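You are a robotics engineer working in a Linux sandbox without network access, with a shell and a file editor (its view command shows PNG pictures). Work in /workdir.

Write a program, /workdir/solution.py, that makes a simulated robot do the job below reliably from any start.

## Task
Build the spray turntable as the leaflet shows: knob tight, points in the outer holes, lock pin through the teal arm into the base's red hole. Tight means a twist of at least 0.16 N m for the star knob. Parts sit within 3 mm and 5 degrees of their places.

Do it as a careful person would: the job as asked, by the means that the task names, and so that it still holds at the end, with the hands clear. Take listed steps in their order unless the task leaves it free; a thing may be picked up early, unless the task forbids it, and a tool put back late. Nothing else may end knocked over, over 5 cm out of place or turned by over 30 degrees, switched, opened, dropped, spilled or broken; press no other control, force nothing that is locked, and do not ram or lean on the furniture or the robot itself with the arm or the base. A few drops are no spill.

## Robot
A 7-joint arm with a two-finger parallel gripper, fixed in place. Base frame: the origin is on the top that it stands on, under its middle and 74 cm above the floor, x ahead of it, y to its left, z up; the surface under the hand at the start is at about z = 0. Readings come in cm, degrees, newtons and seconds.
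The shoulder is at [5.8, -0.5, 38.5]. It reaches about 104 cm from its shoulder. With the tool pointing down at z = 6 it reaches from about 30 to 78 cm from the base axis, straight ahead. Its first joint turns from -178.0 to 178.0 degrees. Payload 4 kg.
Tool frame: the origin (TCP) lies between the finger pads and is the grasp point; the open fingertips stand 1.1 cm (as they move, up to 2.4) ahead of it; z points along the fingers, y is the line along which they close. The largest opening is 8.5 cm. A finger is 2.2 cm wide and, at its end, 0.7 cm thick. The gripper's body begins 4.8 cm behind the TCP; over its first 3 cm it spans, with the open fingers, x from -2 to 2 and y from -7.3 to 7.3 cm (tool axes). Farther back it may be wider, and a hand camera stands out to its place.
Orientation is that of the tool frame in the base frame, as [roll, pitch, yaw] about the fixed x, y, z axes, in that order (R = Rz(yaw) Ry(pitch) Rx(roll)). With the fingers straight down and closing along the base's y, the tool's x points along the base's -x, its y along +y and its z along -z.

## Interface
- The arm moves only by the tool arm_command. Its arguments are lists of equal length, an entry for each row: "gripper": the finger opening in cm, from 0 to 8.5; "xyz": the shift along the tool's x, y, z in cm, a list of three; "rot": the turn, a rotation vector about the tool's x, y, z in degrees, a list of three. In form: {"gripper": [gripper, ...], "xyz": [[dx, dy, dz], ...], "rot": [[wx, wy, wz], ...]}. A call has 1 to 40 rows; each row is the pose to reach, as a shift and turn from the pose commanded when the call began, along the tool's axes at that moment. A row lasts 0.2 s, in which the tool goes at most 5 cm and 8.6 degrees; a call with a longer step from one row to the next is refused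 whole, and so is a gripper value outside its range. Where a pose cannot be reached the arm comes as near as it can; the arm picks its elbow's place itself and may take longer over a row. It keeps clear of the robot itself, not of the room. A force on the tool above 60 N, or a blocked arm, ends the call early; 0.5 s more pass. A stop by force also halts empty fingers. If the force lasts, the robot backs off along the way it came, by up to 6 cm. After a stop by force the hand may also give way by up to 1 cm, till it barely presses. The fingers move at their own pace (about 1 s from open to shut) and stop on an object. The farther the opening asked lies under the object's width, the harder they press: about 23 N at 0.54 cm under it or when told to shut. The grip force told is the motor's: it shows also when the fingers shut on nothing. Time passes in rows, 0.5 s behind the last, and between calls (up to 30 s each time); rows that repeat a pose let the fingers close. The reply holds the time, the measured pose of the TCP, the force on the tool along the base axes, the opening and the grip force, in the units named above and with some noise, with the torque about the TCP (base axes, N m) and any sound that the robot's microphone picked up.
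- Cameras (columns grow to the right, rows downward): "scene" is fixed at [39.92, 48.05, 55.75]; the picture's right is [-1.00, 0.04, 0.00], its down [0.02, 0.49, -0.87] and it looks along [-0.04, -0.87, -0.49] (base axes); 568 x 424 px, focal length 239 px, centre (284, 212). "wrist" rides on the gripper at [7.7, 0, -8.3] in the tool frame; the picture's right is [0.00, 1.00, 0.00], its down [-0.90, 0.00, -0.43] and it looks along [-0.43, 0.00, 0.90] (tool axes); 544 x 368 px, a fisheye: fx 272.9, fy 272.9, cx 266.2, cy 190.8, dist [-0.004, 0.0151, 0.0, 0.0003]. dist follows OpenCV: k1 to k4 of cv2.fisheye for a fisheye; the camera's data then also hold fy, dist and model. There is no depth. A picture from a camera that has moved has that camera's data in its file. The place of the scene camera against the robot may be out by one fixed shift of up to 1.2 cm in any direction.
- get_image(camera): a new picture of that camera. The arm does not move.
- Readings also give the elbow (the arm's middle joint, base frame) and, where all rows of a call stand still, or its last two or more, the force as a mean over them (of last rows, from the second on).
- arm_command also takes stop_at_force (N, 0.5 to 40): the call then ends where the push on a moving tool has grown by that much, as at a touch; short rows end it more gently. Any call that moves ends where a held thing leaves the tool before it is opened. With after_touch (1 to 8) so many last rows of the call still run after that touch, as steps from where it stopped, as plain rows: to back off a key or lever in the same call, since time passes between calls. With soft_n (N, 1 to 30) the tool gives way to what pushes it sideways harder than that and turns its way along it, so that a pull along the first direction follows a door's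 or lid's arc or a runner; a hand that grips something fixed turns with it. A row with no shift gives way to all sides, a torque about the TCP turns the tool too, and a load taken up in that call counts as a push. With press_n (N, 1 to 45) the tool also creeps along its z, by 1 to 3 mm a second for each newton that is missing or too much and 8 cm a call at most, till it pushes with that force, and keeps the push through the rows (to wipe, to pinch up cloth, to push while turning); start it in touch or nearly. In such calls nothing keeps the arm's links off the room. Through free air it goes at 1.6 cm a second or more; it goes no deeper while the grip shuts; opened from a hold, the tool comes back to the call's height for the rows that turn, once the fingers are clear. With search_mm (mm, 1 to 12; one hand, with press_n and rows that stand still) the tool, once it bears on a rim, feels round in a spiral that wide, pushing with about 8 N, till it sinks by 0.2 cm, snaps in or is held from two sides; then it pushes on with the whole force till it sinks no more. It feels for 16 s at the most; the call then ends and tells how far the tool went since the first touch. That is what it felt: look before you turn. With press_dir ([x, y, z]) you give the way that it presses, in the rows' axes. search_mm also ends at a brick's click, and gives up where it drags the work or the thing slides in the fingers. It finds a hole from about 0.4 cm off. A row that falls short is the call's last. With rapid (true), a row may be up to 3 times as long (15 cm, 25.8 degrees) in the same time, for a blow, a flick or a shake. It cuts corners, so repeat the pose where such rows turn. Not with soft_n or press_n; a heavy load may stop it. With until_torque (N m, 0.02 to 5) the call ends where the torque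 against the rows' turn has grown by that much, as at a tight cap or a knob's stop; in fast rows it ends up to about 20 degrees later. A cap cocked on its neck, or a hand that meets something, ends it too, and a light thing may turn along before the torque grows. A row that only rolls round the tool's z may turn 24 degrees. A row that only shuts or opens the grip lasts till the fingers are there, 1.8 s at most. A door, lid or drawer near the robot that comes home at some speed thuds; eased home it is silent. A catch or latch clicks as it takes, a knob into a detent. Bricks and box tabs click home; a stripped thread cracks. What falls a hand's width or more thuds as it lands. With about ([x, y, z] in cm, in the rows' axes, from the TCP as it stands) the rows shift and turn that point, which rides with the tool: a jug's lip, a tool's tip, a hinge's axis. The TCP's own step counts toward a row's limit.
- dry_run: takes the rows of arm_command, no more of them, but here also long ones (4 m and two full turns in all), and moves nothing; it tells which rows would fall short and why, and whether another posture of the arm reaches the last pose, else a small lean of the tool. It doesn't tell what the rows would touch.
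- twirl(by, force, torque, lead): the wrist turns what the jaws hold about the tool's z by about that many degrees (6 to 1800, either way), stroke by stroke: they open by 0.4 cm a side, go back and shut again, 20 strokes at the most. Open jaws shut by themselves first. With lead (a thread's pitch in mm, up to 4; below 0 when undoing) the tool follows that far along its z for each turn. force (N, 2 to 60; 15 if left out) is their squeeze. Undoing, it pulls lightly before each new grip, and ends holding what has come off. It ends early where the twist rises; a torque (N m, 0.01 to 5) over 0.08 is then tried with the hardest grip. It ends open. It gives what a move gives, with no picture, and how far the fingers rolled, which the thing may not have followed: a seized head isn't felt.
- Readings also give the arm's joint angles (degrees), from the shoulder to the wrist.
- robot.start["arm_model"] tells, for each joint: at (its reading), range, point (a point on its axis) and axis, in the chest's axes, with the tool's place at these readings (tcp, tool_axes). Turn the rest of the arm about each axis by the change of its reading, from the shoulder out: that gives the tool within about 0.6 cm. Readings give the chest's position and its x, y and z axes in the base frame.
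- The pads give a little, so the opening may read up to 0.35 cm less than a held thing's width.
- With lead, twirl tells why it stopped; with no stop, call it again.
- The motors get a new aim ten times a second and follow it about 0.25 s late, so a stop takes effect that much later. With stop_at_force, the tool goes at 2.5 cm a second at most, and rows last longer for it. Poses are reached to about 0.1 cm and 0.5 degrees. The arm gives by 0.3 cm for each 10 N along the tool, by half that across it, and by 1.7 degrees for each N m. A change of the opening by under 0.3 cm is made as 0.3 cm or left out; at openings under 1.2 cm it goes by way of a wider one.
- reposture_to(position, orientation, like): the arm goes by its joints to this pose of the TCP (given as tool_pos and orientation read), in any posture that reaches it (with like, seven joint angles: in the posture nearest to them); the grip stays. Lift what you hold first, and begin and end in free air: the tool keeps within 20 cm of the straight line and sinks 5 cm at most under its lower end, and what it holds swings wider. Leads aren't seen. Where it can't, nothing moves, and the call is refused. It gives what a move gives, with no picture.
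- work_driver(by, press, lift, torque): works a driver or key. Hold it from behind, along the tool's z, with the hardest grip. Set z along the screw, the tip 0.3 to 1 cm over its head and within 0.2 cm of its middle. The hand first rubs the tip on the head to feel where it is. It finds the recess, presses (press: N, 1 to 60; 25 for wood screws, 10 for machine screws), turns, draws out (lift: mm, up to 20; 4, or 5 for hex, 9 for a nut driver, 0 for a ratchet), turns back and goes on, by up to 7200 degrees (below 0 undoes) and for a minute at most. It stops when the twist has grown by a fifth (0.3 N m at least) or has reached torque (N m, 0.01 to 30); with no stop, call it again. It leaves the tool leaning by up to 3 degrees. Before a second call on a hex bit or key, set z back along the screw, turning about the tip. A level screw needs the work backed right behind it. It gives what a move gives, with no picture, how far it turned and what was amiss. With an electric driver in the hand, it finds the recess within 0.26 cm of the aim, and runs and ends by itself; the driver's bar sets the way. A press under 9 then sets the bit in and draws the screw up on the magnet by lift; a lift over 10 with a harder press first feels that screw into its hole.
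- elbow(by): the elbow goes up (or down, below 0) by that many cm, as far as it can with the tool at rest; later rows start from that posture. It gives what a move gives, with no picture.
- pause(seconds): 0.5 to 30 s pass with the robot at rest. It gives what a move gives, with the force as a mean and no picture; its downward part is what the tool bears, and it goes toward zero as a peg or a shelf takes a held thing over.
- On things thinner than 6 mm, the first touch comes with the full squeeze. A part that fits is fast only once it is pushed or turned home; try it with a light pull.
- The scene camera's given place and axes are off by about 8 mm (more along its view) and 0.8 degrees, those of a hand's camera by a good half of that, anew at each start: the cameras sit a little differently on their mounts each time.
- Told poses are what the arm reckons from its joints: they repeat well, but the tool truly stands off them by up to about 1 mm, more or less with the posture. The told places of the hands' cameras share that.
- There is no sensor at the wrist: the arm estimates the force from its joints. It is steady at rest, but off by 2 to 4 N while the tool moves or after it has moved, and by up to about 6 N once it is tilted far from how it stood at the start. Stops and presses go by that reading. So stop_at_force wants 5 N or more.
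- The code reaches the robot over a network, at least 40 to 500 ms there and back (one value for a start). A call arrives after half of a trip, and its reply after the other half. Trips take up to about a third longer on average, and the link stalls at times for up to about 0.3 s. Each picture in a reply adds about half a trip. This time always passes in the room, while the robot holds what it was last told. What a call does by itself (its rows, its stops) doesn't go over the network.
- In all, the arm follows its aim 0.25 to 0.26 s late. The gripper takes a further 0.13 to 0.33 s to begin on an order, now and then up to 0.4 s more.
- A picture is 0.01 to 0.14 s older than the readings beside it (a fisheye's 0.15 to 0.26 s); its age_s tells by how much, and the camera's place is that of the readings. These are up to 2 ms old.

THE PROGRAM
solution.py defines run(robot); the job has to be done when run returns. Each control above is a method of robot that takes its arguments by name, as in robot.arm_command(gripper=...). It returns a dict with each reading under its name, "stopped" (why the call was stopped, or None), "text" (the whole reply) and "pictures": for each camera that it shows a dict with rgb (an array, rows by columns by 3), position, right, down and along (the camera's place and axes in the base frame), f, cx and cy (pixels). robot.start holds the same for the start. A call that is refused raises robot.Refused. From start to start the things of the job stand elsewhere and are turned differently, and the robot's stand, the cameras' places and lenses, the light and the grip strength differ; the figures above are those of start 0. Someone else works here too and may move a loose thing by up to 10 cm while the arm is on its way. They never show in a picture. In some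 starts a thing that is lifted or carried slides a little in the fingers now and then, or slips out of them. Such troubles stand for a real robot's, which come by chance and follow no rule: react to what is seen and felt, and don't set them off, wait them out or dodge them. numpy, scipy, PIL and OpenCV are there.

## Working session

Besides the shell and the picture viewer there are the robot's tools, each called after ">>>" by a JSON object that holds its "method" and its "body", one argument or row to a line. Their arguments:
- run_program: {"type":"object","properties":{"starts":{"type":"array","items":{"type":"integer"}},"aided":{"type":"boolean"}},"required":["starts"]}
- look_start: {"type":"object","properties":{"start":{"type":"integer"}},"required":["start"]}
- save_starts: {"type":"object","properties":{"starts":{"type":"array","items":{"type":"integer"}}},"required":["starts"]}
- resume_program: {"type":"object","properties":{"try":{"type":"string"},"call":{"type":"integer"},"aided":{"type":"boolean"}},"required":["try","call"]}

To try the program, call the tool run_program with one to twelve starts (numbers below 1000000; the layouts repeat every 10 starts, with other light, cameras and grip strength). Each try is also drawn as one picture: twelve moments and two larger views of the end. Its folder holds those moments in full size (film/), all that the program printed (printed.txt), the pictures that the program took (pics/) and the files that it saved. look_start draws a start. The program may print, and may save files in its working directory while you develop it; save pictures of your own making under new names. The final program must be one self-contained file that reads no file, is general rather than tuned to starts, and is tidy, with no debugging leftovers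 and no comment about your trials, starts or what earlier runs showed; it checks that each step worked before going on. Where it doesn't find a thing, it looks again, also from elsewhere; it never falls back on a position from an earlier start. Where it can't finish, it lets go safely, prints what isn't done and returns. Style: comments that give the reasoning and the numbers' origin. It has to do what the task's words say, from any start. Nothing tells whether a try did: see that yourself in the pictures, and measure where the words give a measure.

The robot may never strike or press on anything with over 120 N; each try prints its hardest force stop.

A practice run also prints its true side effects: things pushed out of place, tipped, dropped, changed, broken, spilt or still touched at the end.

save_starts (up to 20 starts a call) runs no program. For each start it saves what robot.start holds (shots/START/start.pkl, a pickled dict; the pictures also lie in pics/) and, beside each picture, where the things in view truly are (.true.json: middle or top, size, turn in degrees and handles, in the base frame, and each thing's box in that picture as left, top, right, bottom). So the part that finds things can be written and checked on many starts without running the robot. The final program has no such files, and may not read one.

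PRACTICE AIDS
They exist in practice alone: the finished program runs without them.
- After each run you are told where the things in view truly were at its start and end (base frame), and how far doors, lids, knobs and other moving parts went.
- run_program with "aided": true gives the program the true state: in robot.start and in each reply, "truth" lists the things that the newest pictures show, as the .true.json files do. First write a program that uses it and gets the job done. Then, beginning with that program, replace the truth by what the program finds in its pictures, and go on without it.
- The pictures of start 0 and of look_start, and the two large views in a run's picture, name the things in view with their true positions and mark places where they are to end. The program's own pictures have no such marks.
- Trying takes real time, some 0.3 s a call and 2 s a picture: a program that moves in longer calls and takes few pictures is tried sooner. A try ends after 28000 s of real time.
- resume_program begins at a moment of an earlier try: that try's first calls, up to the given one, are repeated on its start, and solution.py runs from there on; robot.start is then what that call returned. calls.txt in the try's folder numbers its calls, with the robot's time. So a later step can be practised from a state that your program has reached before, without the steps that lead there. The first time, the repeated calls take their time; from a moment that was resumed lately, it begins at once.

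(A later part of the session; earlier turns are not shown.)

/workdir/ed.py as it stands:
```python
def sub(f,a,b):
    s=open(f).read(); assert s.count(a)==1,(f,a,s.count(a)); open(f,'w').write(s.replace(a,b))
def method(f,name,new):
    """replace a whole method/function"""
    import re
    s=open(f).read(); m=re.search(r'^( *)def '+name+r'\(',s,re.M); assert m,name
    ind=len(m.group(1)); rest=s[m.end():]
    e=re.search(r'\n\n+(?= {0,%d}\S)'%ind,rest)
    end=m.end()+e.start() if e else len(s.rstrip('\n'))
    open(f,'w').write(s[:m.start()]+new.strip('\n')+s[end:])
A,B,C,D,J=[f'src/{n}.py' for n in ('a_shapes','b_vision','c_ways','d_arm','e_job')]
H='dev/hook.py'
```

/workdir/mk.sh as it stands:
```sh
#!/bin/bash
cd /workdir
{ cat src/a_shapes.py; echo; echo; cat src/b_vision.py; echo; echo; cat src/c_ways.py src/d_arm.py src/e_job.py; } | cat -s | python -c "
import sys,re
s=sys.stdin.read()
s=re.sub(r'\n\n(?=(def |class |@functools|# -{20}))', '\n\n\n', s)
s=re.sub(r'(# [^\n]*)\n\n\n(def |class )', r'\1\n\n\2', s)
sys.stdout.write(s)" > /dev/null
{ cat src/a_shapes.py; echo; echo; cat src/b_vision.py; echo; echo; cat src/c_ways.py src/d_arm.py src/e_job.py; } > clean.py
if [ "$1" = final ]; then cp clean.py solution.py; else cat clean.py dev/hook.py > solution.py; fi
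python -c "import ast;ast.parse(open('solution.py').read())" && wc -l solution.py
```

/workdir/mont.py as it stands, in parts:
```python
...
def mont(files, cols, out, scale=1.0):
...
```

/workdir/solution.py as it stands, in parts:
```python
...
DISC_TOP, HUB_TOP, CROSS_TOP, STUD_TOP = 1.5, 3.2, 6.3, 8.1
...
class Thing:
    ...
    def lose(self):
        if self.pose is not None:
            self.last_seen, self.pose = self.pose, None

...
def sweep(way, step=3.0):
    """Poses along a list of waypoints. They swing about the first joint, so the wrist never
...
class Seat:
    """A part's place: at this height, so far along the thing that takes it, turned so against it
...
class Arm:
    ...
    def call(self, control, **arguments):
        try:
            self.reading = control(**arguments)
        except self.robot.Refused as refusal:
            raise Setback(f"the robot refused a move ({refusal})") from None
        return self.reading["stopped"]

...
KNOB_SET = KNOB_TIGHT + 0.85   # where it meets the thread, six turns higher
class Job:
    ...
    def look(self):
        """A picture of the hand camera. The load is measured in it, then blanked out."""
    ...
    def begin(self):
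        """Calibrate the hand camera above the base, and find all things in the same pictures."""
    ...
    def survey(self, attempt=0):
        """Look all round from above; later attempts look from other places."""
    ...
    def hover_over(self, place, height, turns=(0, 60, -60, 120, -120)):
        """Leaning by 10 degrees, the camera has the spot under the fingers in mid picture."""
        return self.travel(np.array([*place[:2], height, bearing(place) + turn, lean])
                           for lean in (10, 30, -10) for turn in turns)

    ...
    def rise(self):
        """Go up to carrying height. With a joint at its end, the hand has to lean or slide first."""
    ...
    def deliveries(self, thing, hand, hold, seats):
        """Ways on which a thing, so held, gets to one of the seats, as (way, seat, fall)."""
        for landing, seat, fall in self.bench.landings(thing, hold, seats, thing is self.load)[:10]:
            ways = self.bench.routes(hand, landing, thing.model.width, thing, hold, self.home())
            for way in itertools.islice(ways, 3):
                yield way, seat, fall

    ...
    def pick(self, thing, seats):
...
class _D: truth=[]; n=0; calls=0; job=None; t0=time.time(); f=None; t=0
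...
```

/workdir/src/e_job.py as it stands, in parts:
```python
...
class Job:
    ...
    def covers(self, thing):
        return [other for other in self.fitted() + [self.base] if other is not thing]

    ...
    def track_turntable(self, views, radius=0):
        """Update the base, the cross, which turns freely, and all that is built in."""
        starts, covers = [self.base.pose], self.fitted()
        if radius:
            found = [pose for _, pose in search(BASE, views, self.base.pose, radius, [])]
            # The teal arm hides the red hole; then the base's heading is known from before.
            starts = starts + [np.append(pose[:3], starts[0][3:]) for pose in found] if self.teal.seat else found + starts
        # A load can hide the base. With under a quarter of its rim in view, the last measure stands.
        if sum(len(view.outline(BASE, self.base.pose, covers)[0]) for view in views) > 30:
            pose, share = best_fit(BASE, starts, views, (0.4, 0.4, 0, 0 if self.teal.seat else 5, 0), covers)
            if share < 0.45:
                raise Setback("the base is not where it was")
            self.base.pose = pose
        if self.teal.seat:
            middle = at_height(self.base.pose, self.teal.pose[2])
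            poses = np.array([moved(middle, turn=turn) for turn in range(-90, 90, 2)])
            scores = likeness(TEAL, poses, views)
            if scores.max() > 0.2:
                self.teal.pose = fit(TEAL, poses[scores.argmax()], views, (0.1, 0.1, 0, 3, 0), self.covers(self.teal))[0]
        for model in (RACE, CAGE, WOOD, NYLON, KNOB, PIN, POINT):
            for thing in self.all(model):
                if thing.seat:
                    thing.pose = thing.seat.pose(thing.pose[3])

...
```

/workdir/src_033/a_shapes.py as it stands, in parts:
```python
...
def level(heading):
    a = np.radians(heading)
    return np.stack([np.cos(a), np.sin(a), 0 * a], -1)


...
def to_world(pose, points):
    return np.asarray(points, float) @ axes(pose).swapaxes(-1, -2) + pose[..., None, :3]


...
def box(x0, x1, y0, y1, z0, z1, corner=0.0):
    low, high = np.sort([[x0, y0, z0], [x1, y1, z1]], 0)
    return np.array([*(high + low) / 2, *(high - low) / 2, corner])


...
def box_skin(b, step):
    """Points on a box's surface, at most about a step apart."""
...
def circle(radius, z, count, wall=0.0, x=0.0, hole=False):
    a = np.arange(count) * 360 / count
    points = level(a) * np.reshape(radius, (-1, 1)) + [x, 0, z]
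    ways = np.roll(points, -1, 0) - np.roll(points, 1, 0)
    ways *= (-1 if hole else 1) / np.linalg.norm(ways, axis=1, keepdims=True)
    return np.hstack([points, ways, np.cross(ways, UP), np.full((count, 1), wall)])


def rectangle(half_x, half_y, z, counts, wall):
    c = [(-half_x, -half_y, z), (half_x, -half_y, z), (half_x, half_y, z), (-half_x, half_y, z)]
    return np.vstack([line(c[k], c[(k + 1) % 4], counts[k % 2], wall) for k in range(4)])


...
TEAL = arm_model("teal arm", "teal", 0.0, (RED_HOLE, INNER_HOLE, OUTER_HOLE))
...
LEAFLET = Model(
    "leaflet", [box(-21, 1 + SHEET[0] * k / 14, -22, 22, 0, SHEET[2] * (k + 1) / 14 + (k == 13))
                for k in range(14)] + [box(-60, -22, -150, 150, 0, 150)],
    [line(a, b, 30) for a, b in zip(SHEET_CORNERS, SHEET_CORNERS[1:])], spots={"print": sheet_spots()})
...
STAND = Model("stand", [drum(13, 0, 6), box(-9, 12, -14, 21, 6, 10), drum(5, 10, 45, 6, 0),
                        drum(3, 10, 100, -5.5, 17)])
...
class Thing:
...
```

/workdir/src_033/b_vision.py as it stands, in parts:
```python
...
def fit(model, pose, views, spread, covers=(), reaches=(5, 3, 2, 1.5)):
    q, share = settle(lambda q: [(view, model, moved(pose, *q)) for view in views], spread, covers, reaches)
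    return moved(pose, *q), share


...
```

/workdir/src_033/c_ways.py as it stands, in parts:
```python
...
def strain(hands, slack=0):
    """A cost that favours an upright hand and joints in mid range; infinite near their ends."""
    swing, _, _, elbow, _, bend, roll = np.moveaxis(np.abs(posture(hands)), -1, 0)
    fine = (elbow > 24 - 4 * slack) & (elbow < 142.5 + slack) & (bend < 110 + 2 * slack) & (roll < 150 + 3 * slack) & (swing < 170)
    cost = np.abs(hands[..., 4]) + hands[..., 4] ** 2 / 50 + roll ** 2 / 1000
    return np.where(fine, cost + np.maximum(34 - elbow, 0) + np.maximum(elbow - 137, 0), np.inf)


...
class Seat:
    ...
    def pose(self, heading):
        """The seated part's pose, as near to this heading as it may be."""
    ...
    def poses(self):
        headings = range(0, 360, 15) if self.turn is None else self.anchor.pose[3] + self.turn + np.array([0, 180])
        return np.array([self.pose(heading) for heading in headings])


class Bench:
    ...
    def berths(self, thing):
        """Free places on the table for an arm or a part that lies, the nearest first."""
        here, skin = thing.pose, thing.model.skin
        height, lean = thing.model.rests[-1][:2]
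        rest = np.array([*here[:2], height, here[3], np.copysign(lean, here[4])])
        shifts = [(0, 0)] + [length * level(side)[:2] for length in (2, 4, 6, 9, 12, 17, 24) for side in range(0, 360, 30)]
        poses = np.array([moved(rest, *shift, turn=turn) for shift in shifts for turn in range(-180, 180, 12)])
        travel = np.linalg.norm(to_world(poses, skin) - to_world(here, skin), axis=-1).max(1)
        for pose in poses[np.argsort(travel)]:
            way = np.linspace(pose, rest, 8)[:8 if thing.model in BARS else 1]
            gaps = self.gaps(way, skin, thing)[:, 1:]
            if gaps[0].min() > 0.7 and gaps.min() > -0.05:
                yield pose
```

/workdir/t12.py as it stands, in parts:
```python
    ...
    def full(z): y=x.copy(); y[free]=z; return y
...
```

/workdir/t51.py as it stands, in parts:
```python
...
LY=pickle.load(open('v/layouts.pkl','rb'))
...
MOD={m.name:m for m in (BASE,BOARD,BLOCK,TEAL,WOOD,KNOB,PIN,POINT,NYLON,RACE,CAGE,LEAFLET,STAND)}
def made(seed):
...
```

```bash
cd /workdir; cat > e2.py <<'E'
from ed import *
sub(C,'''    fine = (elbow > 24 - 4 * slack) & (elbow < 142.5 + slack) & (bend < 110 + 2 * slack) & (roll < 150 + 3 * slack) & (swing < 170)
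''','''    fine = ((elbow > 24 - 4 * slack) & (elbow < 142.5 + slack) & (bend < 110 + 2 * slack)
            & (roll < 150 + 3 * slack) & (swing < 170))
''')
sub(C,'''        shifts = [(0, 0)] + [length * level(side)[:2] for length in (2, 4, 6, 9, 12, 17, 24) for side in range(0, 360, 30)]
''','''        shifts = [(0, 0)] + [length * level(side)[:2]
                             for length in (2, 4, 6, 9, 12, 17, 24) for side in range(0, 360, 30)]
''')
sub(J,'''            starts = starts + [np.append(pose[:3], starts[0][3:]) for pose in found] if self.teal.seat else found + starts
''','''            if self.teal.seat:
                starts += [np.append(pose[:3], starts[0][3:]) for pose in found]
            else:
                starts = found + starts
''')
sub(J,'''                self.teal.pose = fit(TEAL, poses[scores.argmax()], views, (0.1, 0.1, 0, 3, 0), self.covers(self.teal))[0]
''','''                start = poses[scores.argmax()]
                self.teal.pose = fit(TEAL, start, views, (0.1, 0.1, 0, 3, 0), self.covers(self.teal))[0]
''')
E
python3 e2.py; cat dev/drop.py; grep -l "star knob has left" runs/*/log.txt; ls; ls tries 2>/dev/null | tail -3
```

```text
# ---- development: let parts fall on the way, to practise the recovery ----
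_DROP=(NYLON,POINT,PIN,RACE,CAGE)
_deliver=Job.deliver; _fell=set(); _move=Arm.move
def _deliver2(self,seats):
    t=self.load
    if t.model in _DROP and seats[0].anchor.model and id(t) not in _fell and sum(x.model is t.model and id(x) in _fell for x in self.bench.things)<(2 if t.model is POINT else 1):
        _fell.add(id(t)); g=np.random.default_rng(int(abs(self.mount[0])*1e6)+len(_fell))
        def move(arm,*way,**kw):
            Arm.move=_move
            hands=sweep([arm.pose,*way]); k=int(min(g.integers(2,12),len(hands)-2))
            arm.move(*hands[:k+1]); arm.jaws=t.model.width+1; arm.move(*hands[k+1:k+3]); arm.set_jaws(0)
            _log('DROPPED',t.model.name,arm.pose); raise Setback('let fall for practice')
        Arm.move=move
    try: return _deliver(self,seats)
    finally: Arm.move=_move
Job.deliver=_deliver2
clean.py
crop.py
dev
e1.py
e10.py
e11.py
e12.py
e2.py
e3.py
e4.py
e5.py
e6.py
e7.py
e8.py
e9.py
ed.py
held.pkl
lg.sh
mk.sh
mkexp.py
mont.py
o1.txt
o2.txt
pics
pk.py
runs
shots
solution.py
src
src_014
src_015
src_021
src_029
src_033
start0
t1.py
t10.py
t11.py
t12.py
t13.py
t14.py
t15.py
t16.py
t17.py
t18.py
t19.py
t2.py
t20.py
t21.py
t22.py
t23.py
t24.py
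t25.py
t26.py
t27.py
t28.py
t29.py
t3.py
t30.py
t31.py
t32.py
t33.py
t34.py
t35.py
t36.py
t37.py
t38.py
t39.py
t4.py
t40.py
t41.py
t42.py
t43.py
t44.py
t45.py
t46.py
t5.py
t50.py
t51.py
t52.py
t53.py
t54.py
t55.py
t56.py
t57.py
t58.py
t59.py
t6.py
t60.py
t61.py
t62.py
t63.py
t7.py
t70.py
t71.py
t72.py
t73.py
t74.py
t75.py
t76.py
t77.py
t78.py
t79.py
t8.py
t80.py
t81.py
t82.py
t9.py
tv.py
tw.py
v
```

```bash
cd /workdir; cat > dev/kdrop.py <<'E'

def _build(self):
    self.begin(); seat=[Seat(self.base, KNOB_SET, STUD_TOP)]
    g=np.random.default_rng(int(abs(self.mount[0])*1e6))
    for k in range(5):
        self.pick(self.knob,seat)
        way=next(o for o in self.deliveries(self.knob,self.arm.pose,self.hold,seat))[0]
        hands=sweep([self.arm.pose,*way[:-1]]); k=int(g.integers(2,len(hands)-2)); arm=self.arm
        rows=arm.rows(hands[1:]); rows['gripper']=[0]*(k-1)+[5.3]*(len(hands)-k)
        rows={a:b[:k+3] for a,b in rows.items()}
        arm.call(arm.robot.arm_command,**rows); arm.jaws=5.3
        self.load=None; self.knob.lose(); self.rise(); self.survey()
        t=[t for t in _D.truth if t['name']=='star knob']
        print('dropped at',hands[k].round(),[(x['centre'],x['tilt']) for x in t],self.knob.pose)
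        if t and t[0]['tilt']>10 or self.knob.pose is None:
            if t:
                for turns in ((0,),(90,-90)): self.hover_over(np.array(t[0]['centre']),14,turns); self.look()
            return
Job.build=_build
E
./mk.sh; cat dev/kdrop.py >> solution.py
```

```text
1843 solution.py
```

>>> {"method": "run_program", "body": {
  "starts": [20,21,23,24,26,27,28,29],
  "aided": true
}}

```text
start 20: the program ran to its end; ended at 116 s after 54 calls; force stops 0; side effects: none; picture: runs/034_start20/film.png
truly, at the start (base frame, cm): turntable base middle [51.9, -11.7, 4.1], turned -46.0 degrees; bearing race middle [80.2, -18.6, 1.8], turned 170.0 degrees; roller cage middle [78.9, -25.7, 1.9], turned 170.0 degrees; bearing race middle [72.3, -17.1, 1.8], turned 170.0 degrees; lower cross arm middle [63.8, -45.0, 0.9], turned 131.0 degrees; upper cross arm middle [22.6, 0.9, 0.9], turned 132.0 degrees; nylon washer middle [71.0, -24.2, 1.8], turned 170.0 degrees; lock pin middle [35.2, 8.0, 4.4], turned 150.0 degrees; painting point middle [47.8, 7.6, 3.7], turned 150.0 degrees; painting point middle [44.8, 2.4, 3.7], turned 150.0 degrees; painting point middle [43.0, 10.4, 3.7], turned 150.0 degrees; painting point middle [40.0, 5.2, 3.7], turned 150.0 degrees; star knob middle [38.2, 13.1, 3.8], turned 150.0 degrees; point block middle [41.5, 7.8, 1.2], turned 150.0 degrees; bearing board middle [75.6, -21.4, 0.8], turned 170.0 degrees
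truly, at the end (base frame, cm): turntable base middle [51.9, -11.7, 4.1], turned -46.0 degrees; bearing race middle [80.2, -18.6, 1.8], turned 170.0 degrees; roller cage middle [78.9, -25.7, 1.9], turned 170.0 degrees; bearing race middle [72.3, -17.1, 1.8], turned 170.0 degrees; lower cross arm middle [63.8, -45.0, 0.9], turned 131.0 degrees; upper cross arm middle [22.6, 0.9, 0.9], turned 132.0 degrees; nylon washer middle [71.0, -24.2, 1.8], turned 170.0 degrees; lock pin middle [35.2, 8.0, 4.4], turned 150.0 degrees; painting point middle [47.8, 7.6, 3.7], turned 150.0 degrees; painting point middle [44.8, 2.4, 3.7], turned 150.0 degrees; painting point middle [43.1, 10.4, 3.7], turned 146.0 degrees; painting point middle [40.0, 5.2, 3.7], turned 150.0 degrees; star knob middle [40.3, 11.0, 4.2], turned 142.0 degrees; point block middle [41.5, 7.8, 1.2], turned 150.0 degrees; bearing board middle [75.6, -21.4, 0.8], turned 170.0 degrees; leaflet middle [26.7, -35.9, 13.3], turned 123.0 degrees
dropped at [40. 12. 13. -1. -0.] [([40.3, 11.0, 4.2], 55)] None
Not done: lower bearing race, roller cage, upper bearing race, teal arm, wooden arm, nylon washer, star knob, tightening the knob, lock pin, painting point 1, painting point 2, painting point 3, painting point 4.
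real 145

start 21: the program ran to its end; ended at 117 s after 56 calls; force stops 0; side effects: none; picture: runs/034_start21/film.png
truly, at the start (base frame, cm): turntable base middle [35.0, 30.0, 4.1], turned 147.0 degrees; bearing race middle [66.2, 47.7, 1.8], turned -169.0 degrees; roller cage middle [67.6, 40.6, 1.9], turned -169.0 degrees; bearing race middle [58.4, 46.2, 1.8], turned -169.0 degrees; lower cross arm middle [67.6, 27.1, 0.9], turned 171.0 degrees; upper cross arm middle [5.0, 26.5, 0.9], turned -180.0 degrees; nylon washer middle [59.7, 39.1, 1.8], turned -169.0 degrees; lock pin middle [-1.8, 34.8, 4.4], turned 173.0 degrees; painting point middle [17.6, 42.9, 2.8], turned 73.0 degrees; painting point middle [9.2, 33.6, 3.7], turned 173.0 degrees; painting point middle [4.4, 40.1, 3.7], turned 173.0 degrees; painting point middle [3.7, 34.2, 3.7], turned 173.0 degrees; star knob middle [-1.1, 40.8, 3.8], turned 173.0 degrees; leaflet middle [41.4, 2.3, 13.3], turned 172.0 degrees
truly, at the end (base frame, cm): turntable base middle [35.0, 30.0, 4.1], turned 147.0 degrees; bearing race middle [66.2, 47.7, 1.8], turned -169.0 degrees; roller cage middle [67.6, 40.6, 1.9], turned -169.0 degrees; bearing race middle [58.4, 46.2, 1.8], turned -169.0 degrees; lower cross arm middle [67.6, 27.1, 0.9], turned 171.0 degrees; upper cross arm middle [5.0, 26.5, 0.9], turned -180.0 degrees; nylon washer middle [59.7, 39.1, 1.8], turned -169.0 degrees; lock pin middle [-1.8, 34.8, 4.4], turned 173.0 degrees; painting point middle [17.6, 42.9, 2.8], turned 73.0 degrees; painting point middle [9.2, 33.6, 3.7], turned 173.0 degrees; painting point middle [4.4, 40.1, 3.7], turned 173.0 degrees; painting point middle [3.7, 34.2, 3.7], turned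 173.0 degrees; star knob middle [30.1, 39.7, 1.4], turned 118.0 degrees; leaflet middle [41.4, 2.3, 13.3], turned 172.0 degrees
dropped at [22. 39. 13. 84. -0.] [([30.1, 39.7, 1.4], 180)] None
Not done: lower bearing race, roller cage, upper bearing race, teal arm, wooden arm, nylon washer, star knob, tightening the knob, lock pin, painting point 1, painting point 2, painting point 3, painting point 4.
real 150

start 23: the program ran to its end; ended at 200 s after 116 calls; force stops 0; side effects: none; picture: runs/034_start23/film.png
truly, at the start (base frame, cm): turntable base middle [45.5, -12.0, 4.1], turned -147.0 degrees; bearing race middle [80.0, -33.8, 1.8], turned 142.0 degrees; roller cage middle [75.5, -39.4, 1.9], turned 142.0 degrees; bearing race middle [73.7, -28.8, 1.8], turned 142.0 degrees; lower cross arm middle [59.6, -39.7, 0.9], turned 139.0 degrees; upper cross arm middle [22.0, 5.1, 0.9], turned 117.0 degrees; nylon washer middle [69.2, -34.5, 1.8], turned 142.0 degrees; lock pin middle [34.1, 26.2, 4.4], turned 112.0 degrees; painting point middle [43.8, 18.2, 3.7], turned 112.0 degrees; painting point middle [38.2, 16.0, 3.7], turned 112.0 degrees; painting point middle [41.7, 23.3, 3.7], turned 112.0 degrees; painting point middle [36.2, 21.1, 3.7], turned 112.0 degrees; star knob middle [39.7, 28.4, 3.8], turned 112.0 degrees; point block middle [39.0, 22.2, 1.2], turned 112.0 degrees
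truly, at the end (base frame, cm): turntable base middle [45.5, -12.0, 4.1], turned -147.0 degrees; bearing race middle [80.0, -33.8, 1.8], turned 142.0 degrees; roller cage middle [75.5, -39.4, 1.9], turned 142.0 degrees; bearing race middle [73.7, -28.8, 1.8], turned 142.0 degrees; lower cross arm middle [59.6, -39.7, 0.9], turned 139.0 degrees; upper cross arm middle [22.0, 5.1, 0.9], turned 117.0 degrees; nylon washer middle [69.2, -34.5, 1.8], turned 142.0 degrees; lock pin middle [34.1, 26.2, 4.4], turned 112.0 degrees; painting point middle [43.8, 18.2, 3.7], turned 112.0 degrees; painting point middle [38.2, 16.0, 3.7], turned 112.0 degrees; painting point middle [41.7, 23.3, 3.7], turned 112.0 degrees; painting point middle [36.2, 21.1, 3.7], turned 112.0 degrees; star knob middle [59.7, 32.1, 2.4], turned 65.0 degrees; leaflet middle [28.2, -32.3, 13.3], turned 140.0 degrees
dropped at [40. 28. 13. 82.  0.] [([40.0, 28.3, 3.8], 0)] [40.12 28.13  4.6  20.3   0.  ]
dropped at [48.  7. 13. 30. -0.] [([47.9, 4.3, 1.4], 0)] [48.04  4.31  2.2  26.01 -0.  ]
dropped at [48. -1. 13. 12.  0.] [([59.7, 32.1, 2.4], 90)] None
Not done: lower bearing race, roller cage, upper bearing race, teal arm, wooden arm, nylon washer, star knob, tightening the knob, lock pin, painting point 1, painting point 2, painting point 3, painting point 4.
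real 257

start 24: the program ran to its end; ended at 137 s after 78 calls; force stops 0; side effects: none; picture: runs/034_start24/film.png
truly, at the start (base frame, cm): turntable base middle [44.1, 15.0, 4.1], turned -131.0 degrees; bearing race middle [40.2, -13.9, 1.8], turned 48.0 degrees; roller cage middle [34.8, -9.2, 1.9], turned 48.0 degrees; bearing race middle [45.5, -8.0, 1.8], turned 48.0 degrees; lower cross arm middle [15.6, -7.5, 0.9], turned -127.0 degrees; upper cross arm middle [58.2, 45.0, 0.9], turned 33.0 degrees; nylon washer middle [40.1, -3.2, 1.8], turned 48.0 degrees; lock pin middle [66.2, 37.5, 4.4], turned 66.0 degrees; painting point middle [67.3, 25.0, 3.7], turned 66.0 degrees; painting point middle [61.8, 27.4, 3.7], turned 66.0 degrees; painting point middle [69.5, 30.1, 3.7], turned 66.0 degrees; painting point middle [64.0, 32.5, 3.7], turned 66.0 degrees; star knob middle [71.7, 35.1, 3.8], turned 66.0 degrees; leaflet middle [30.9, 51.4, 13.3], turned 66.0 degrees; point block middle [66.7, 31.3, 1.2], turned 66.0 degrees
truly, at the end (base frame, cm): turntable base middle [44.1, 15.0, 4.1], turned -131.0 degrees; bearing race middle [40.2, -13.9, 1.8], turned 48.0 degrees; roller cage middle [34.8, -9.2, 1.9], turned 48.0 degrees; bearing race middle [45.5, -8.0, 1.8], turned 48.0 degrees; lower cross arm middle [15.6, -7.5, 0.9], turned -127.0 degrees; upper cross arm middle [58.2, 45.0, 0.9], turned 33.0 degrees; nylon washer middle [40.1, -3.2, 1.8], turned 48.0 degrees; lock pin middle [66.2, 37.5, 4.4], turned 66.0 degrees; painting point middle [67.3, 25.0, 3.7], turned 66.0 degrees; painting point middle [61.8, 27.4, 3.7], turned 66.0 degrees; painting point middle [69.5, 30.1, 3.7], turned 66.0 degrees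; painting point middle [64.0, 32.5, 3.7], turned 66.0 degrees; star knob middle [50.7, 18.7, 3.0], turned 50.0 degrees; bearing board middle [40.2, -8.6, 0.8], turned 48.0 degrees; point block middle [66.7, 31.3, 1.2], turned 66.0 degrees
dropped at [72. 35.  8. 36.  5.] [([71.6, 35.1, 3.8], 0)] [71.49 35.    4.6  36.59 -0.  ]
dropped at [51. 19. 13. 20.  5.] [([50.7, 18.7, 3.0], 0)] [50.64 18.66  3.7  19.51  0.  ]
Stopped: a close look shows no star knob where it was.
Not done: lower bearing race, roller cage, upper bearing race, teal arm, wooden arm, nylon washer, star knob, tightening the knob, lock pin, painting point 1, painting point 2, painting point 3, painting point 4.
real 182

start 26: the program ran to its end; ended at 119 s after 56 calls; force stops 0; side effects: none; picture: runs/034_start26/film.png
truly, at the start (base frame, cm): turntable base middle [50.8, -7.0, 4.1], turned 28.0 degrees; bearing race middle [81.5, -14.2, 1.8], turned 131.0 degrees; roller cage middle [76.0, -18.9, 1.9], turned 131.0 degrees; bearing race middle [76.3, -8.1, 1.8], turned 131.0 degrees; lower cross arm middle [67.2, -34.3, 0.9], turned 145.0 degrees; upper cross arm middle [27.6, 15.3, 0.9], turned 136.0 degrees; nylon washer middle [70.8, -12.8, 1.8], turned 131.0 degrees; lock pin middle [39.2, 23.3, 4.4], turned 110.0 degrees; painting point middle [48.6, 14.9, 3.7], turned 110.0 degrees; painting point middle [42.9, 12.9, 3.7], turned 110.0 degrees; painting point middle [46.7, 20.1, 3.7], turned 110.0 degrees; painting point middle [41.0, 18.1, 3.7], turned 110.0 degrees; star knob middle [44.8, 25.3, 3.8], turned 110.0 degrees; point block middle [43.9, 19.1, 1.2], turned 110.0 degrees
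truly, at the end (base frame, cm): turntable base middle [50.8, -7.0, 4.1], turned 28.0 degrees; bearing race middle [81.5, -14.2, 1.8], turned 131.0 degrees; roller cage middle [76.0, -18.9, 1.9], turned 131.0 degrees; bearing race middle [76.3, -8.1, 1.8], turned 131.0 degrees; lower cross arm middle [67.2, -34.3, 0.9], turned 145.0 degrees; upper cross arm middle [27.6, 15.3, 0.9], turned 136.0 degrees; nylon washer middle [70.8, -12.8, 1.8], turned 131.0 degrees; lock pin middle [39.2, 23.3, 4.4], turned 110.0 degrees; painting point middle [48.5, 14.9, 3.7], turned 109.0 degrees; painting point middle [42.9, 12.9, 3.7], turned 110.0 degrees; painting point middle [46.7, 20.1, 3.7], turned 110.0 degrees; painting point middle [41.0, 18.1, 3.7], turned 110.0 degrees; star knob middle [46.2, 5.6, 1.4], turned -27.0 degrees; leaflet middle [30.3, -32.0, 13.3], turned 130.0 degrees; point block middle [43.9, 19.1, 1.2], turned 110.0 degrees; bearing board middle [76.2, -13.5, 0.8], turned 131.0 degrees
dropped at [50. 14. 13. 46. -0.] [([46.2, 5.6, 1.4], 180)] [46.42  5.2   2.2   3.5   0.  ]
Not done: lower bearing race, roller cage, upper bearing race, teal arm, wooden arm, nylon washer, star knob, tightening the knob, lock pin, painting point 1, painting point 2, painting point 3, painting point 4.
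real 150

start 27: the program ran to its end; ended at 212 s after 112 calls; force stops 0; side effects: none; picture: runs/034_start27/film.png
truly, at the start (base frame, cm): turntable base middle [46.9, -2.6, 4.1], turned 84.0 degrees; bearing race middle [79.7, -9.0, 1.8], turned 172.0 degrees; roller cage middle [78.7, -16.1, 1.9], turned 172.0 degrees; bearing race middle [71.8, -7.9, 1.8], turned 172.0 degrees; lower cross arm middle [64.8, -28.1, 0.9], turned 122.0 degrees; upper cross arm middle [19.1, 18.0, 0.9], turned 132.0 degrees; nylon washer middle [70.8, -15.0, 1.8], turned 172.0 degrees; lock pin middle [30.6, 21.3, 4.4], turned 154.0 degrees; painting point middle [46.8, 31.3, 1.1], turned -86.0 degrees; painting point middle [40.4, 16.4, 3.7], turned 154.0 degrees; painting point middle [38.1, 24.2, 3.7], turned 154.0 degrees; painting point middle [35.5, 18.8, 3.7], turned 154.0 degrees; star knob middle [33.2, 26.6, 3.8], turned 154.0 degrees; point block middle [36.8, 21.5, 1.2], turned 154.0 degrees
truly, at the end (base frame, cm): turntable base middle [46.9, -2.6, 4.1], turned 84.0 degrees; bearing race middle [79.7, -9.0, 1.8], turned 172.0 degrees; roller cage middle [78.7, -16.1, 1.9], turned 172.0 degrees; bearing race middle [71.8, -7.9, 1.8], turned 172.0 degrees; lower cross arm middle [64.8, -28.1, 0.9], turned 122.0 degrees; upper cross arm middle [19.1, 18.0, 0.9], turned 132.0 degrees; nylon washer middle [70.8, -15.0, 1.8], turned 172.0 degrees; lock pin middle [30.6, 21.3, 4.4], turned 154.0 degrees; painting point middle [46.8, 31.3, 1.1], turned -86.0 degrees; painting point middle [40.4, 16.4, 3.7], turned 154.0 degrees; painting point middle [38.1, 24.2, 3.7], turned 154.0 degrees; painting point middle [35.5, 18.8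, 3.7], turned 154.0 degrees; star knob middle [48.1, 19.5, 1.4], turned -174.0 degrees; leaflet middle [26.6, -22.8, 13.3], turned 121.0 degrees; point block middle [36.8, 21.5, 1.2], turned 154.0 degrees
dropped at [33. 27. 13.  4. -0.] [([33.1, 26.6, 3.8], 0)] [33.26 26.62  4.6   3.53  0.  ]
dropped at [45.  9. 13.  1.  0.] [([44.9, 9.5, 1.4], 0)] [44.98  9.51  2.2   1.41  0.  ]
dropped at [45.  9. 13.  1.  0.] [([48.1, 19.5, 1.4], 180)] [48.27 18.95  2.2  37.91 -0.  ]
Not done: lower bearing race, roller cage, upper bearing race, teal arm, wooden arm, nylon washer, star knob, tightening the knob, lock pin, painting point 1, painting point 2, painting point 3, painting point 4.
real 258

start 28: the program ran to its end; ended at 118 s after 56 calls; force stops 0; side effects: none; picture: runs/034_start28/film.png
truly, at the start (base frame, cm): turntable base middle [44.7, -2.4, 4.1], turned -41.0 degrees; bearing race middle [83.7, -19.6, 1.8], turned 159.0 degrees; roller cage middle [81.1, -26.3, 1.9], turned 159.0 degrees; bearing race middle [76.2, -16.7, 1.8], turned 159.0 degrees; lower cross arm middle [65.7, -31.0, 0.9], turned 139.0 degrees; upper cross arm middle [20.8, 15.2, 0.9], turned 141.0 degrees; nylon washer middle [73.6, -23.4, 1.8], turned 159.0 degrees; lock pin middle [39.0, 28.0, 4.4], turned 126.0 degrees; painting point middle [50.4, 22.6, 3.7], turned 126.0 degrees; painting point middle [45.5, 19.1, 3.7], turned 126.0 degrees; painting point middle [47.1, 27.0, 3.7], turned 126.0 degrees; painting point middle [42.3, 23.5, 3.7], turned 126.0 degrees; star knob middle [43.9, 31.5, 3.8], turned 126.0 degrees; point block middle [44.7, 25.3, 1.2], turned 126.0 degrees; leaflet middle [36.6, -30.2, 13.3], turned 148.0 degrees
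truly, at the end (base frame, cm): turntable base middle [44.7, -2.4, 4.1], turned -41.0 degrees; bearing race middle [83.7, -19.6, 1.8], turned 159.0 degrees; roller cage middle [81.1, -26.3, 1.9], turned 159.0 degrees; bearing race middle [76.2, -16.7, 1.8], turned 159.0 degrees; lower cross arm middle [65.7, -31.0, 0.9], turned 139.0 degrees; upper cross arm middle [20.8, 15.2, 0.9], turned 141.0 degrees; nylon washer middle [73.6, -23.4, 1.8], turned 159.0 degrees; lock pin middle [39.0, 28.0, 4.4], turned 126.0 degrees; painting point middle [50.4, 22.6, 3.7], turned 126.0 degrees; painting point middle [45.5, 19.1, 3.7], turned 126.0 degrees; painting point middle [47.1, 27.0, 3.7], turned 126.0 degrees; painting point middle [42.3, 23.5, 3.7], turned 126.0 degrees; star knob middle [52.5, 8.6, 1.4], turned -29.0 degrees; leaflet middle [36.6, -30.2, 13.3], turned 148.0 degrees; point block middle [44.7, 25.3, 1.2], turned 126.0 degrees
dropped at [48. 10. 13. -9.  0.] [([52.5, 8.6, 1.4], 180)] [52.31  8.26  2.2   1.66 -0.  ]
Not done: lower bearing race, roller cage, upper bearing race, teal arm, wooden arm, nylon washer, star knob, tightening the knob, lock pin, painting point 1, painting point 2, painting point 3, painting point 4.
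real 148

start 29: the program ran to its end; ended at 116 s after 56 calls; force stops 0; side effects: none; picture: runs/034_start29/film.png
truly, at the start (base frame, cm): turntable base middle [44.3, -18.0, 4.1], turned 53.0 degrees; bearing race middle [74.4, -22.2, 1.8], turned 171.0 degrees; roller cage middle [73.3, -29.3, 1.9], turned 171.0 degrees; bearing race middle [66.5, -21.0, 1.8], turned 171.0 degrees; lower cross arm middle [56.8, -46.5, 0.9], turned 127.0 degrees; upper cross arm middle [23.0, 1.2, 0.9], turned 140.0 degrees; nylon washer middle [65.4, -28.1, 1.8], turned 171.0 degrees; lock pin middle [32.0, 16.6, 4.4], turned 109.0 degrees; painting point middle [41.3, 8.1, 3.7], turned 109.0 degrees; painting point middle [35.6, 6.2, 3.7], turned 109.0 degrees; painting point middle [39.5, 13.3, 3.7], turned 109.0 degrees; painting point middle [33.8, 11.4, 3.7], turned 109.0 degrees; star knob middle [37.7, 18.5, 3.8], turned 109.0 degrees; leaflet middle [21.9, -37.6, 13.3], turned 136.0 degrees; bearing board middle [69.9, -25.1, 0.8], turned 171.0 degrees
truly, at the end (base frame, cm): turntable base middle [44.3, -18.0, 4.1], turned 53.0 degrees; bearing race middle [74.4, -22.2, 1.8], turned 171.0 degrees; roller cage middle [73.3, -29.3, 1.9], turned 171.0 degrees; bearing race middle [66.5, -21.0, 1.8], turned 171.0 degrees; lower cross arm middle [56.8, -46.5, 0.9], turned 127.0 degrees; upper cross arm middle [23.0, 1.2, 0.9], turned 140.0 degrees; nylon washer middle [65.4, -28.1, 1.8], turned 171.0 degrees; lock pin middle [32.0, 16.6, 4.4], turned 109.0 degrees; painting point middle [41.3, 8.1, 3.7], turned 109.0 degrees; painting point middle [35.6, 6.2, 3.7], turned 109.0 degrees; painting point middle [39.5, 13.3, 3.7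], turned 109.0 degrees; painting point middle [33.8, 11.4, 3.7], turned 109.0 degrees; star knob middle [45.1, -12.5, 3.5], turned -1.0 degrees; leaflet middle [21.9, -37.6, 13.3], turned 136.0 degrees; bearing board middle [69.9, -25.1, 0.8], turned 171.0 degrees
dropped at [ 46. -13.  13. -16.  -0.] [([45.1, -12.5, 3.5], 54)] None
Not done: lower bearing race, roller cage, upper bearing race, teal arm, wooden arm, nylon washer, star knob, tightening the knob, lock pin, painting point 1, painting point 2, painting point 3, painting point 4.
real 146
```

```bash
cd /workdir; cat t51.py; head -c 3000 t50.py
```

```text
# offline planner test on true (0-9) and made-up (10+) layouts
import pickle,time,sys
exec(open('clean.py').read())
np.set_printoptions(precision=1,suppress=True,linewidth=170)
LY=pickle.load(open('v/layouts.pkl','rb'))
class R:
    start={}
    Refused=KeyError
class FA:
    jaws=5.
    def reaches(s,w): return True
MOD={m.name:m for m in (BASE,BOARD,BLOCK,TEAL,WOOD,KNOB,PIN,POINT,NYLON,RACE,CAGE,LEAFLET,STAND)}
def made(seed):
    g=np.random.default_rng(seed); U=g.uniform
    while 1:
        bb=U(-27,62); b=np.array([*(SHOULDER+U(39,47)*level(bb))[:2],0,U(0,360),0]); f=np.array([*b[:3],U(-205,-100),0])
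        def at(x,y,a,z=0): return moved(f,x,y,z,a)
        L=[('base',b),('teal arm',at(U(-3,16),U(29,35),U(70,110),.9)),('wooden arm',at(U(-1,18),-U(26,34),U(58,105),.9)),
           ('point block',at(U(-23,-1),-U(15,32),U(55,125))),('bearing board',at(U(-19,-2),U(21,39),U(50,140))),('leaflet',at(U(15,23),U(-8,11),180))]
        T=[Thing(MOD[n],p) for n,p in L]+[Thing(STAND,np.zeros(5))]
        ok=all(apart(t.pose,0*b)>20 and apart(t.pose,0*b)<78 for t in T[1:5])
        for a in T[:5]:
            sk=to_world(a.pose,np.vstack([box_skin(x,1.5) for x in a.model.boxes]))
            ok=ok and all(o.distance(sk).min()>1 for o in T if o is not a)
        if ok and T[5].distance(np.array([[0,0,5],[6,0,40.]])).min()>6: break
    src=LY[0]; D=dict(src)
    for n,p in src:
        if n in('bearing race','roller cage','nylon washer','lock pin','star knob','painting point'):
            h='bearing board' if MOD[n] in RINGS else 'point block'
            L.append((n,carried(dict(L)[h],hold_of(D[h],p))))
    k=[i for i,(n,p) in enumerate(L) if n=='painting point'][0]
    while 1:
        p=moved(b,*(U(10,45)*level(U(0,360)))[:2],1.33,U(0,360),111)
        if 28<apart(p,0*b)<75 and all(o.distance(to_world(p,POINT.skin)).min()>1.5 for o in T): break
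    L[k]=('painting point',p)
    return L
def brief(way,hold): return f'pick {way[-1]} hold {hold[[0,2,4]]} off {to_local(hold,-1.5*UP)[0]:.1f}'
if __name__=='__main__':
  for s in range(int(sys.argv[1]),int(sys.argv[2])):
    j=Job(R()); j.arm=FA()
    for n,p in LY[s][:] if s<10 else made(s):
        if n!='stand':
            t=next(t for t in j.bench.things if t.model.name==n and t.pose is None); t.pose=p.copy()
    if s==2: j.leaflet.pose=np.array([11.1,44.8,0,7,0])
    j.arm.pose=j.home(); print('layout',s,j.base.pose[:2],flush=True)
    for name,f in j.steps.items():
        if not hasattr(f,'args'): continue
        model,seats=f.args
        t0=time.time(); seats=[x for x in seats if all(t.seat is not x for t in j.fitted())]
        t=min([t for t in j.all(model) if not t.seat],key=lambda t:apart(t.pose,j.base.pose)-abs(t.pose[4]))
        B=j.berths(t,seats)
        if B:
            r=j.plan(t,B,set())
            if r:
                w2,seat,fall=next(j.deliveries(t,r[0][-1],r[1],B)); print('   PARK',name,t.pose,'->',seat.anchor.pose,brief(*r),len(B),'%.1fs'%(time.time()-t0)); t.pose=seat.anchor.pose
            else: print('   NOPARK',name,t.pose,[b.anchor.pose for b in B[:2]])
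        r=j.plan(t,seats,set())
        if r is None: print('   FAIL',name,t.pose,'%.1fs'%(time.time()-t0),flush=True); t.seat=seats[0]; t.pose=t.seat.pose(0); continue
        way,hold=r
        w2,seat,fall=next(j.deliveries(t,way[-1],hold,seats))
        if B or s<10 and (model in BARS and (abs(way[-1][4])>1 or abs(hold[0])>4.5) or abs(t.pose[4])>45): print('  %-18s'%name,brief(way,hold),'place',w2[-1],'fall %.2f'%fall,'%.1fs'%(time.time()-t0),flush=True)
        t.seat=seat; t.pose=seat.pose(carried(w2[-1],hold)[3]); j.arm.pose=moved(w2[-1],up=4); j.arm.pose=j.arm.pose if any(j.routes(j.arm.pose,j.home())) else w2[1]
        if model is TEAL: t.pose[3]=j.base.pose[3]
import pickle
exec(open('clean.py').read())
np.set_printoptions(precision=0,suppress=True,linewidth=200)
LY=pickle.load(open('v/layouts.pkl','rb'))
for s in range(10):
    L=LY[s]; b=L[0][1]; lf=[p for n,p in L if n=='leaflet'][0]
    f=np.array([*b[:3],lf[3]+180,0])
    print(s,'base',b[:2],'r %.0f'%apart(b,SHOULDER),'facing %.0f'%wrap(f[3]),end=' | ')
    for n,p in L:
        if n in('leaflet','teal arm','wooden arm','bearing board','point block') or n=='painting point' and p[2]<2.5:
            print(n[:4],to_local(f,p[:3])[:2],'%.0f'%(wrap(2*(p[3]-f[3]))/2),end=' ')
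    print()
```

```bash
cd /workdir; ./mk.sh; export OMP_NUM_THREADS=1 OPENBLAS_NUM_THREADS=1; (timeout 560 python3 t51.py 10 45 > o1.txt 2>&1 &) ; timeout 560 python3 t51.py 45 80 > o2.txt 2>&1; sleep 5; cat o1.txt o2.txt | grep -c layout; cat o1.txt o2.txt | grep -B2 -e FAIL -e NOPARK -e Error | cut -c1-200; cat o1.txt o2.txt | grep -c PARK; python3 t50.py
```

```text
1843 solution.py
10
  painting point 1   pick [ 56.   12.6   3.2 286.  -20. ] hold [  0.   -1.9 -91. ] off -0.4 place [ 60.2   9.1   7.6 285.   91. ] fall 0.75 40.7s
layout 13 [43.7 17.4]
   NOPARK painting point 1 [ 28.   26.2   1.3 401.2 111. ] [array([ 26.7,  22.4,   1.3, 473.2, 111. ]), array([ 26.1,  20.5,   1.3, 473.2, 111. ])]
   FAIL painting point 1 [ 28.   26.2   1.3 401.2 111. ] 137.9s
layout 14 [45.6  8.6]
   FAIL painting point 2 [23.6 34.   3.  -8.   0. ] 43.1s
   FAIL painting point 3 [24.5 40.   3.  -8.   0. ] 24.6s
   FAIL painting point 4 [19.  40.8  3.  -8.   0. ] 9.9s
4
0 base [ 52. -12.] r 47 facing -149 | teal [ 7. 35.] -80 wood [ 18. -26.] -79 poin [ -1. -22.] -61 bear [-15.  21.] -41 leaf [23.  7.] 0 
1 base [35. 30.] r 42 facing -100 | teal [-3. 33.] -89 wood [  9. -29.] -80 pain [-10. -19.] -7 bear [-18.  25.] -69 poin [ -2. -32.] -87 leaf [16. 11.] 0 
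2 base [29. 41.] r 47 facing -174 | teal [ 2. 31.] 82 wood [  0. -34.] 86 bear [-15.  31.] 50 poin [-13. -21.] -82 leaf [13. -6.] 0 
3 base [ 46. -12.] r 41 facing -130 | teal [12. 29.] 89 wood [  2. -29.] 67 poin [-22. -27.] 62 bear [-2. 36.] -88 leaf [16. -0.] -0 
4 base [44. 15.] r 41 facing 155 | teal [16. 32.] 78 wood [ -0. -33.] 58 poin [-14. -24.] -89 bear [-6. 23.] 73 leaf [ 17. -27.] 0 
5 base [45. -5.] r 39 facing -136 | teal [-3. 35.] 89 wood [  0. -31.] 78 pain [-16. -46.] -69 poin [-22. -26.] -54 bear [-17.  31.] -86 leaf [15.  3.] 0 
6 base [51. -7.] r 45 facing -143 | teal [ 3. 32.] -72 wood [  5. -32.] -81 poin [-10. -25.] 73 bear [-16.  21.] -86 leaf [21.  7.] 0 
7 base [47. -3.] r 41 facing -147 | teal [-1. 31.] 89 wood [ 12. -33.] -81 pain [-19. -28.] 61 poin [ -5. -26.] -59 bear [-19.  23.] -41 leaf [18.  6.] -0 
8 base [45. -2.] r 39 facing -124 | teal [12. 33.] 83 wood [ -1. -30.] 85 poin [-23. -15.] 70 bear [-3. 39.] -77 leaf [17.  8.] -0 
9 base [ 44. -18.] r 42 facing -135 | teal [11. 29.] 82 wood [  2. -29.] -85 bear [-13.  23.] -54 poin [-16. -27.] 64 leaf [19. -2.] 0 
```

```bash
cd /workdir; cat o1.txt o2.txt | cut -c1-230; nproc; uptime; ps aux --sort=-%cpu | head -5 | cut -c1-150
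```

```text
layout 10 [ 45.6 -10.5]
layout 11 [47.5 12.7]
layout 12 [45.9  4.8]
   PARK painting point 1 [ 56.3  11.3   1.3 106.  111. ] -> [ 55.8  13.2   1.3 106.  111. ] pick [ 56.4  11.2   3.3 286.  -10. ] hold [   0.2   -1.9 -101. ] off -0.4 6 38.6s
  painting point 1   pick [ 56.   12.6   3.2 286.  -20. ] hold [  0.   -1.9 -91. ] off -0.4 place [ 60.2   9.1   7.6 285.   91. ] fall 0.75 40.7s
layout 13 [43.7 17.4]
   NOPARK painting point 1 [ 28.   26.2   1.3 401.2 111. ] [array([ 26.7,  22.4,   1.3, 473.2, 111. ]), array([ 26.1,  20.5,   1.3, 473.2, 111. ])]
   FAIL painting point 1 [ 28.   26.2   1.3 401.2 111. ] 137.9s
layout 14 [45.6  8.6]
   FAIL painting point 2 [23.6 34.   3.  -8.   0. ] 43.1s
   FAIL painting point 3 [24.5 40.   3.  -8.   0. ] 24.6s
   FAIL painting point 4 [19.  40.8  3.  -8.   0. ] 9.9s
layout 15 [38.1 23.2]
layout 16 [34.8 30.4]
   PARK painting point 1 [ 30.2  42.1   1.3 328.7 111. ] -> [ 29.2  40.4   1.3 328.7 111. ] pick [ 30.4  42.    3.6 328.7 -10. ] hold [  0.2  -2.3 121. ] off 0.8 6 8.4s
  painting point 1   pick [ 28.2  41.    2.9 508.7 -35. ] hold [  0.   -1.9 -76. ] off -0.4 place [48.3 26.9  8.1 45.  76. ] fall 0.75 8.8s
layout 17 [51.3  5.6]
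   PARK painting point 1 [ 62.9  22.    1.3 565.4 111. ] -> [ 61.3  23.1   1.3 565.4 111. ] pick [ 63.4  22.2   3.2 745.4 -15. ] hold [  0.   -1.9 -96. ] off -0.4 6 20.1s
  painting point 1   pick [ 61.9  23.4   3.2 745.4 -20. ] hold [  0.   -1.9 -91. ] off -0.4 place [ 56.6  20.9   7.5 300.   91. ] fall 0.60 21.1s
layout 18 [25.5 36. ]
layout 45 [39.  24.2]
2
 07:21:38 up 13:18,  0 users,  load average: 1.56, 1.71, 1.17
USER       PID %CPU %MEM    VSZ   RSS TTY      STAT START   TIME COMMAND
root     10127  0.5  0.0      0     0 ?        I    06:21   0:18 [kdamond.0]
root         1  0.3  0.3  66572 14400 ?        S<Ll Dec26   2:53 /process_api --firecracker-init --addr 0.0.0.0:2024 --max-ws-buffer-size 32768 --bloc
root     10451  0.0  0.0      0     0 ?        I    06:56   0:00 [kworker/0:2-virtio_vsock]
```

```bash
cd /workdir; cat > lay.py <<'E'
import sys
_a=sys.argv; __name__='x'
exec(open('t51.py').read())
def picture(T,extra=(),title=''):
    S=4; im=np.full((130*S,120*S,3),255,np.uint8)
    def px(p): return np.int32(np.stack([(p[...,0]+25)*S,(70-p[...,1])*S],-1))
    col={'teal arm':(130,140,0),'wooden arm':(60,150,220),'leaflet':(200,100,100),'stand':(0,0,0),'painting point':(0,100,255),'lock pin':(0,0,255)}
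    for t in T:
        if t.pose is None: continue
        for b in (t.model.boxes if t.model is not LEAFLET else [t.model.boxes[0],box(-22.1,-22,-80,80,0,1)]):
            h=cv2.convexHull(px(to_world(t.pose,box_skin(b,1)))); cv2.polylines(im,[h],True,col.get(t.model.name,(100,100,100)),1)
    for P in extra:
        for q in px(P): cv2.circle(im,tuple(map(int,q)),1,(0,200,0),-1)
    cv2.putText(im,title,(5,20),0,.6,(0,0,0),1); cv2.rectangle(im,(0,0),(120*S-1,130*S-1),(180,180,180))
    return im
if len(_a)>1 and _a[0]=='lay.py':
    from mont import mont
    ims=[]
    for s in map(int,_a[1:]):
        L=LY[s] if s<10 else made(s)
        ims.append(picture([Thing(MOD[n],p) for n,p in L]+[Thing(STAND,np.zeros(5))],title=str(s)))
    mont(ims,4,'v/lay.png')
E
timeout 200 python3 lay.py 0 1 2 4 5 7 8 9 12 13 14 45
```

```text
(no output)
```

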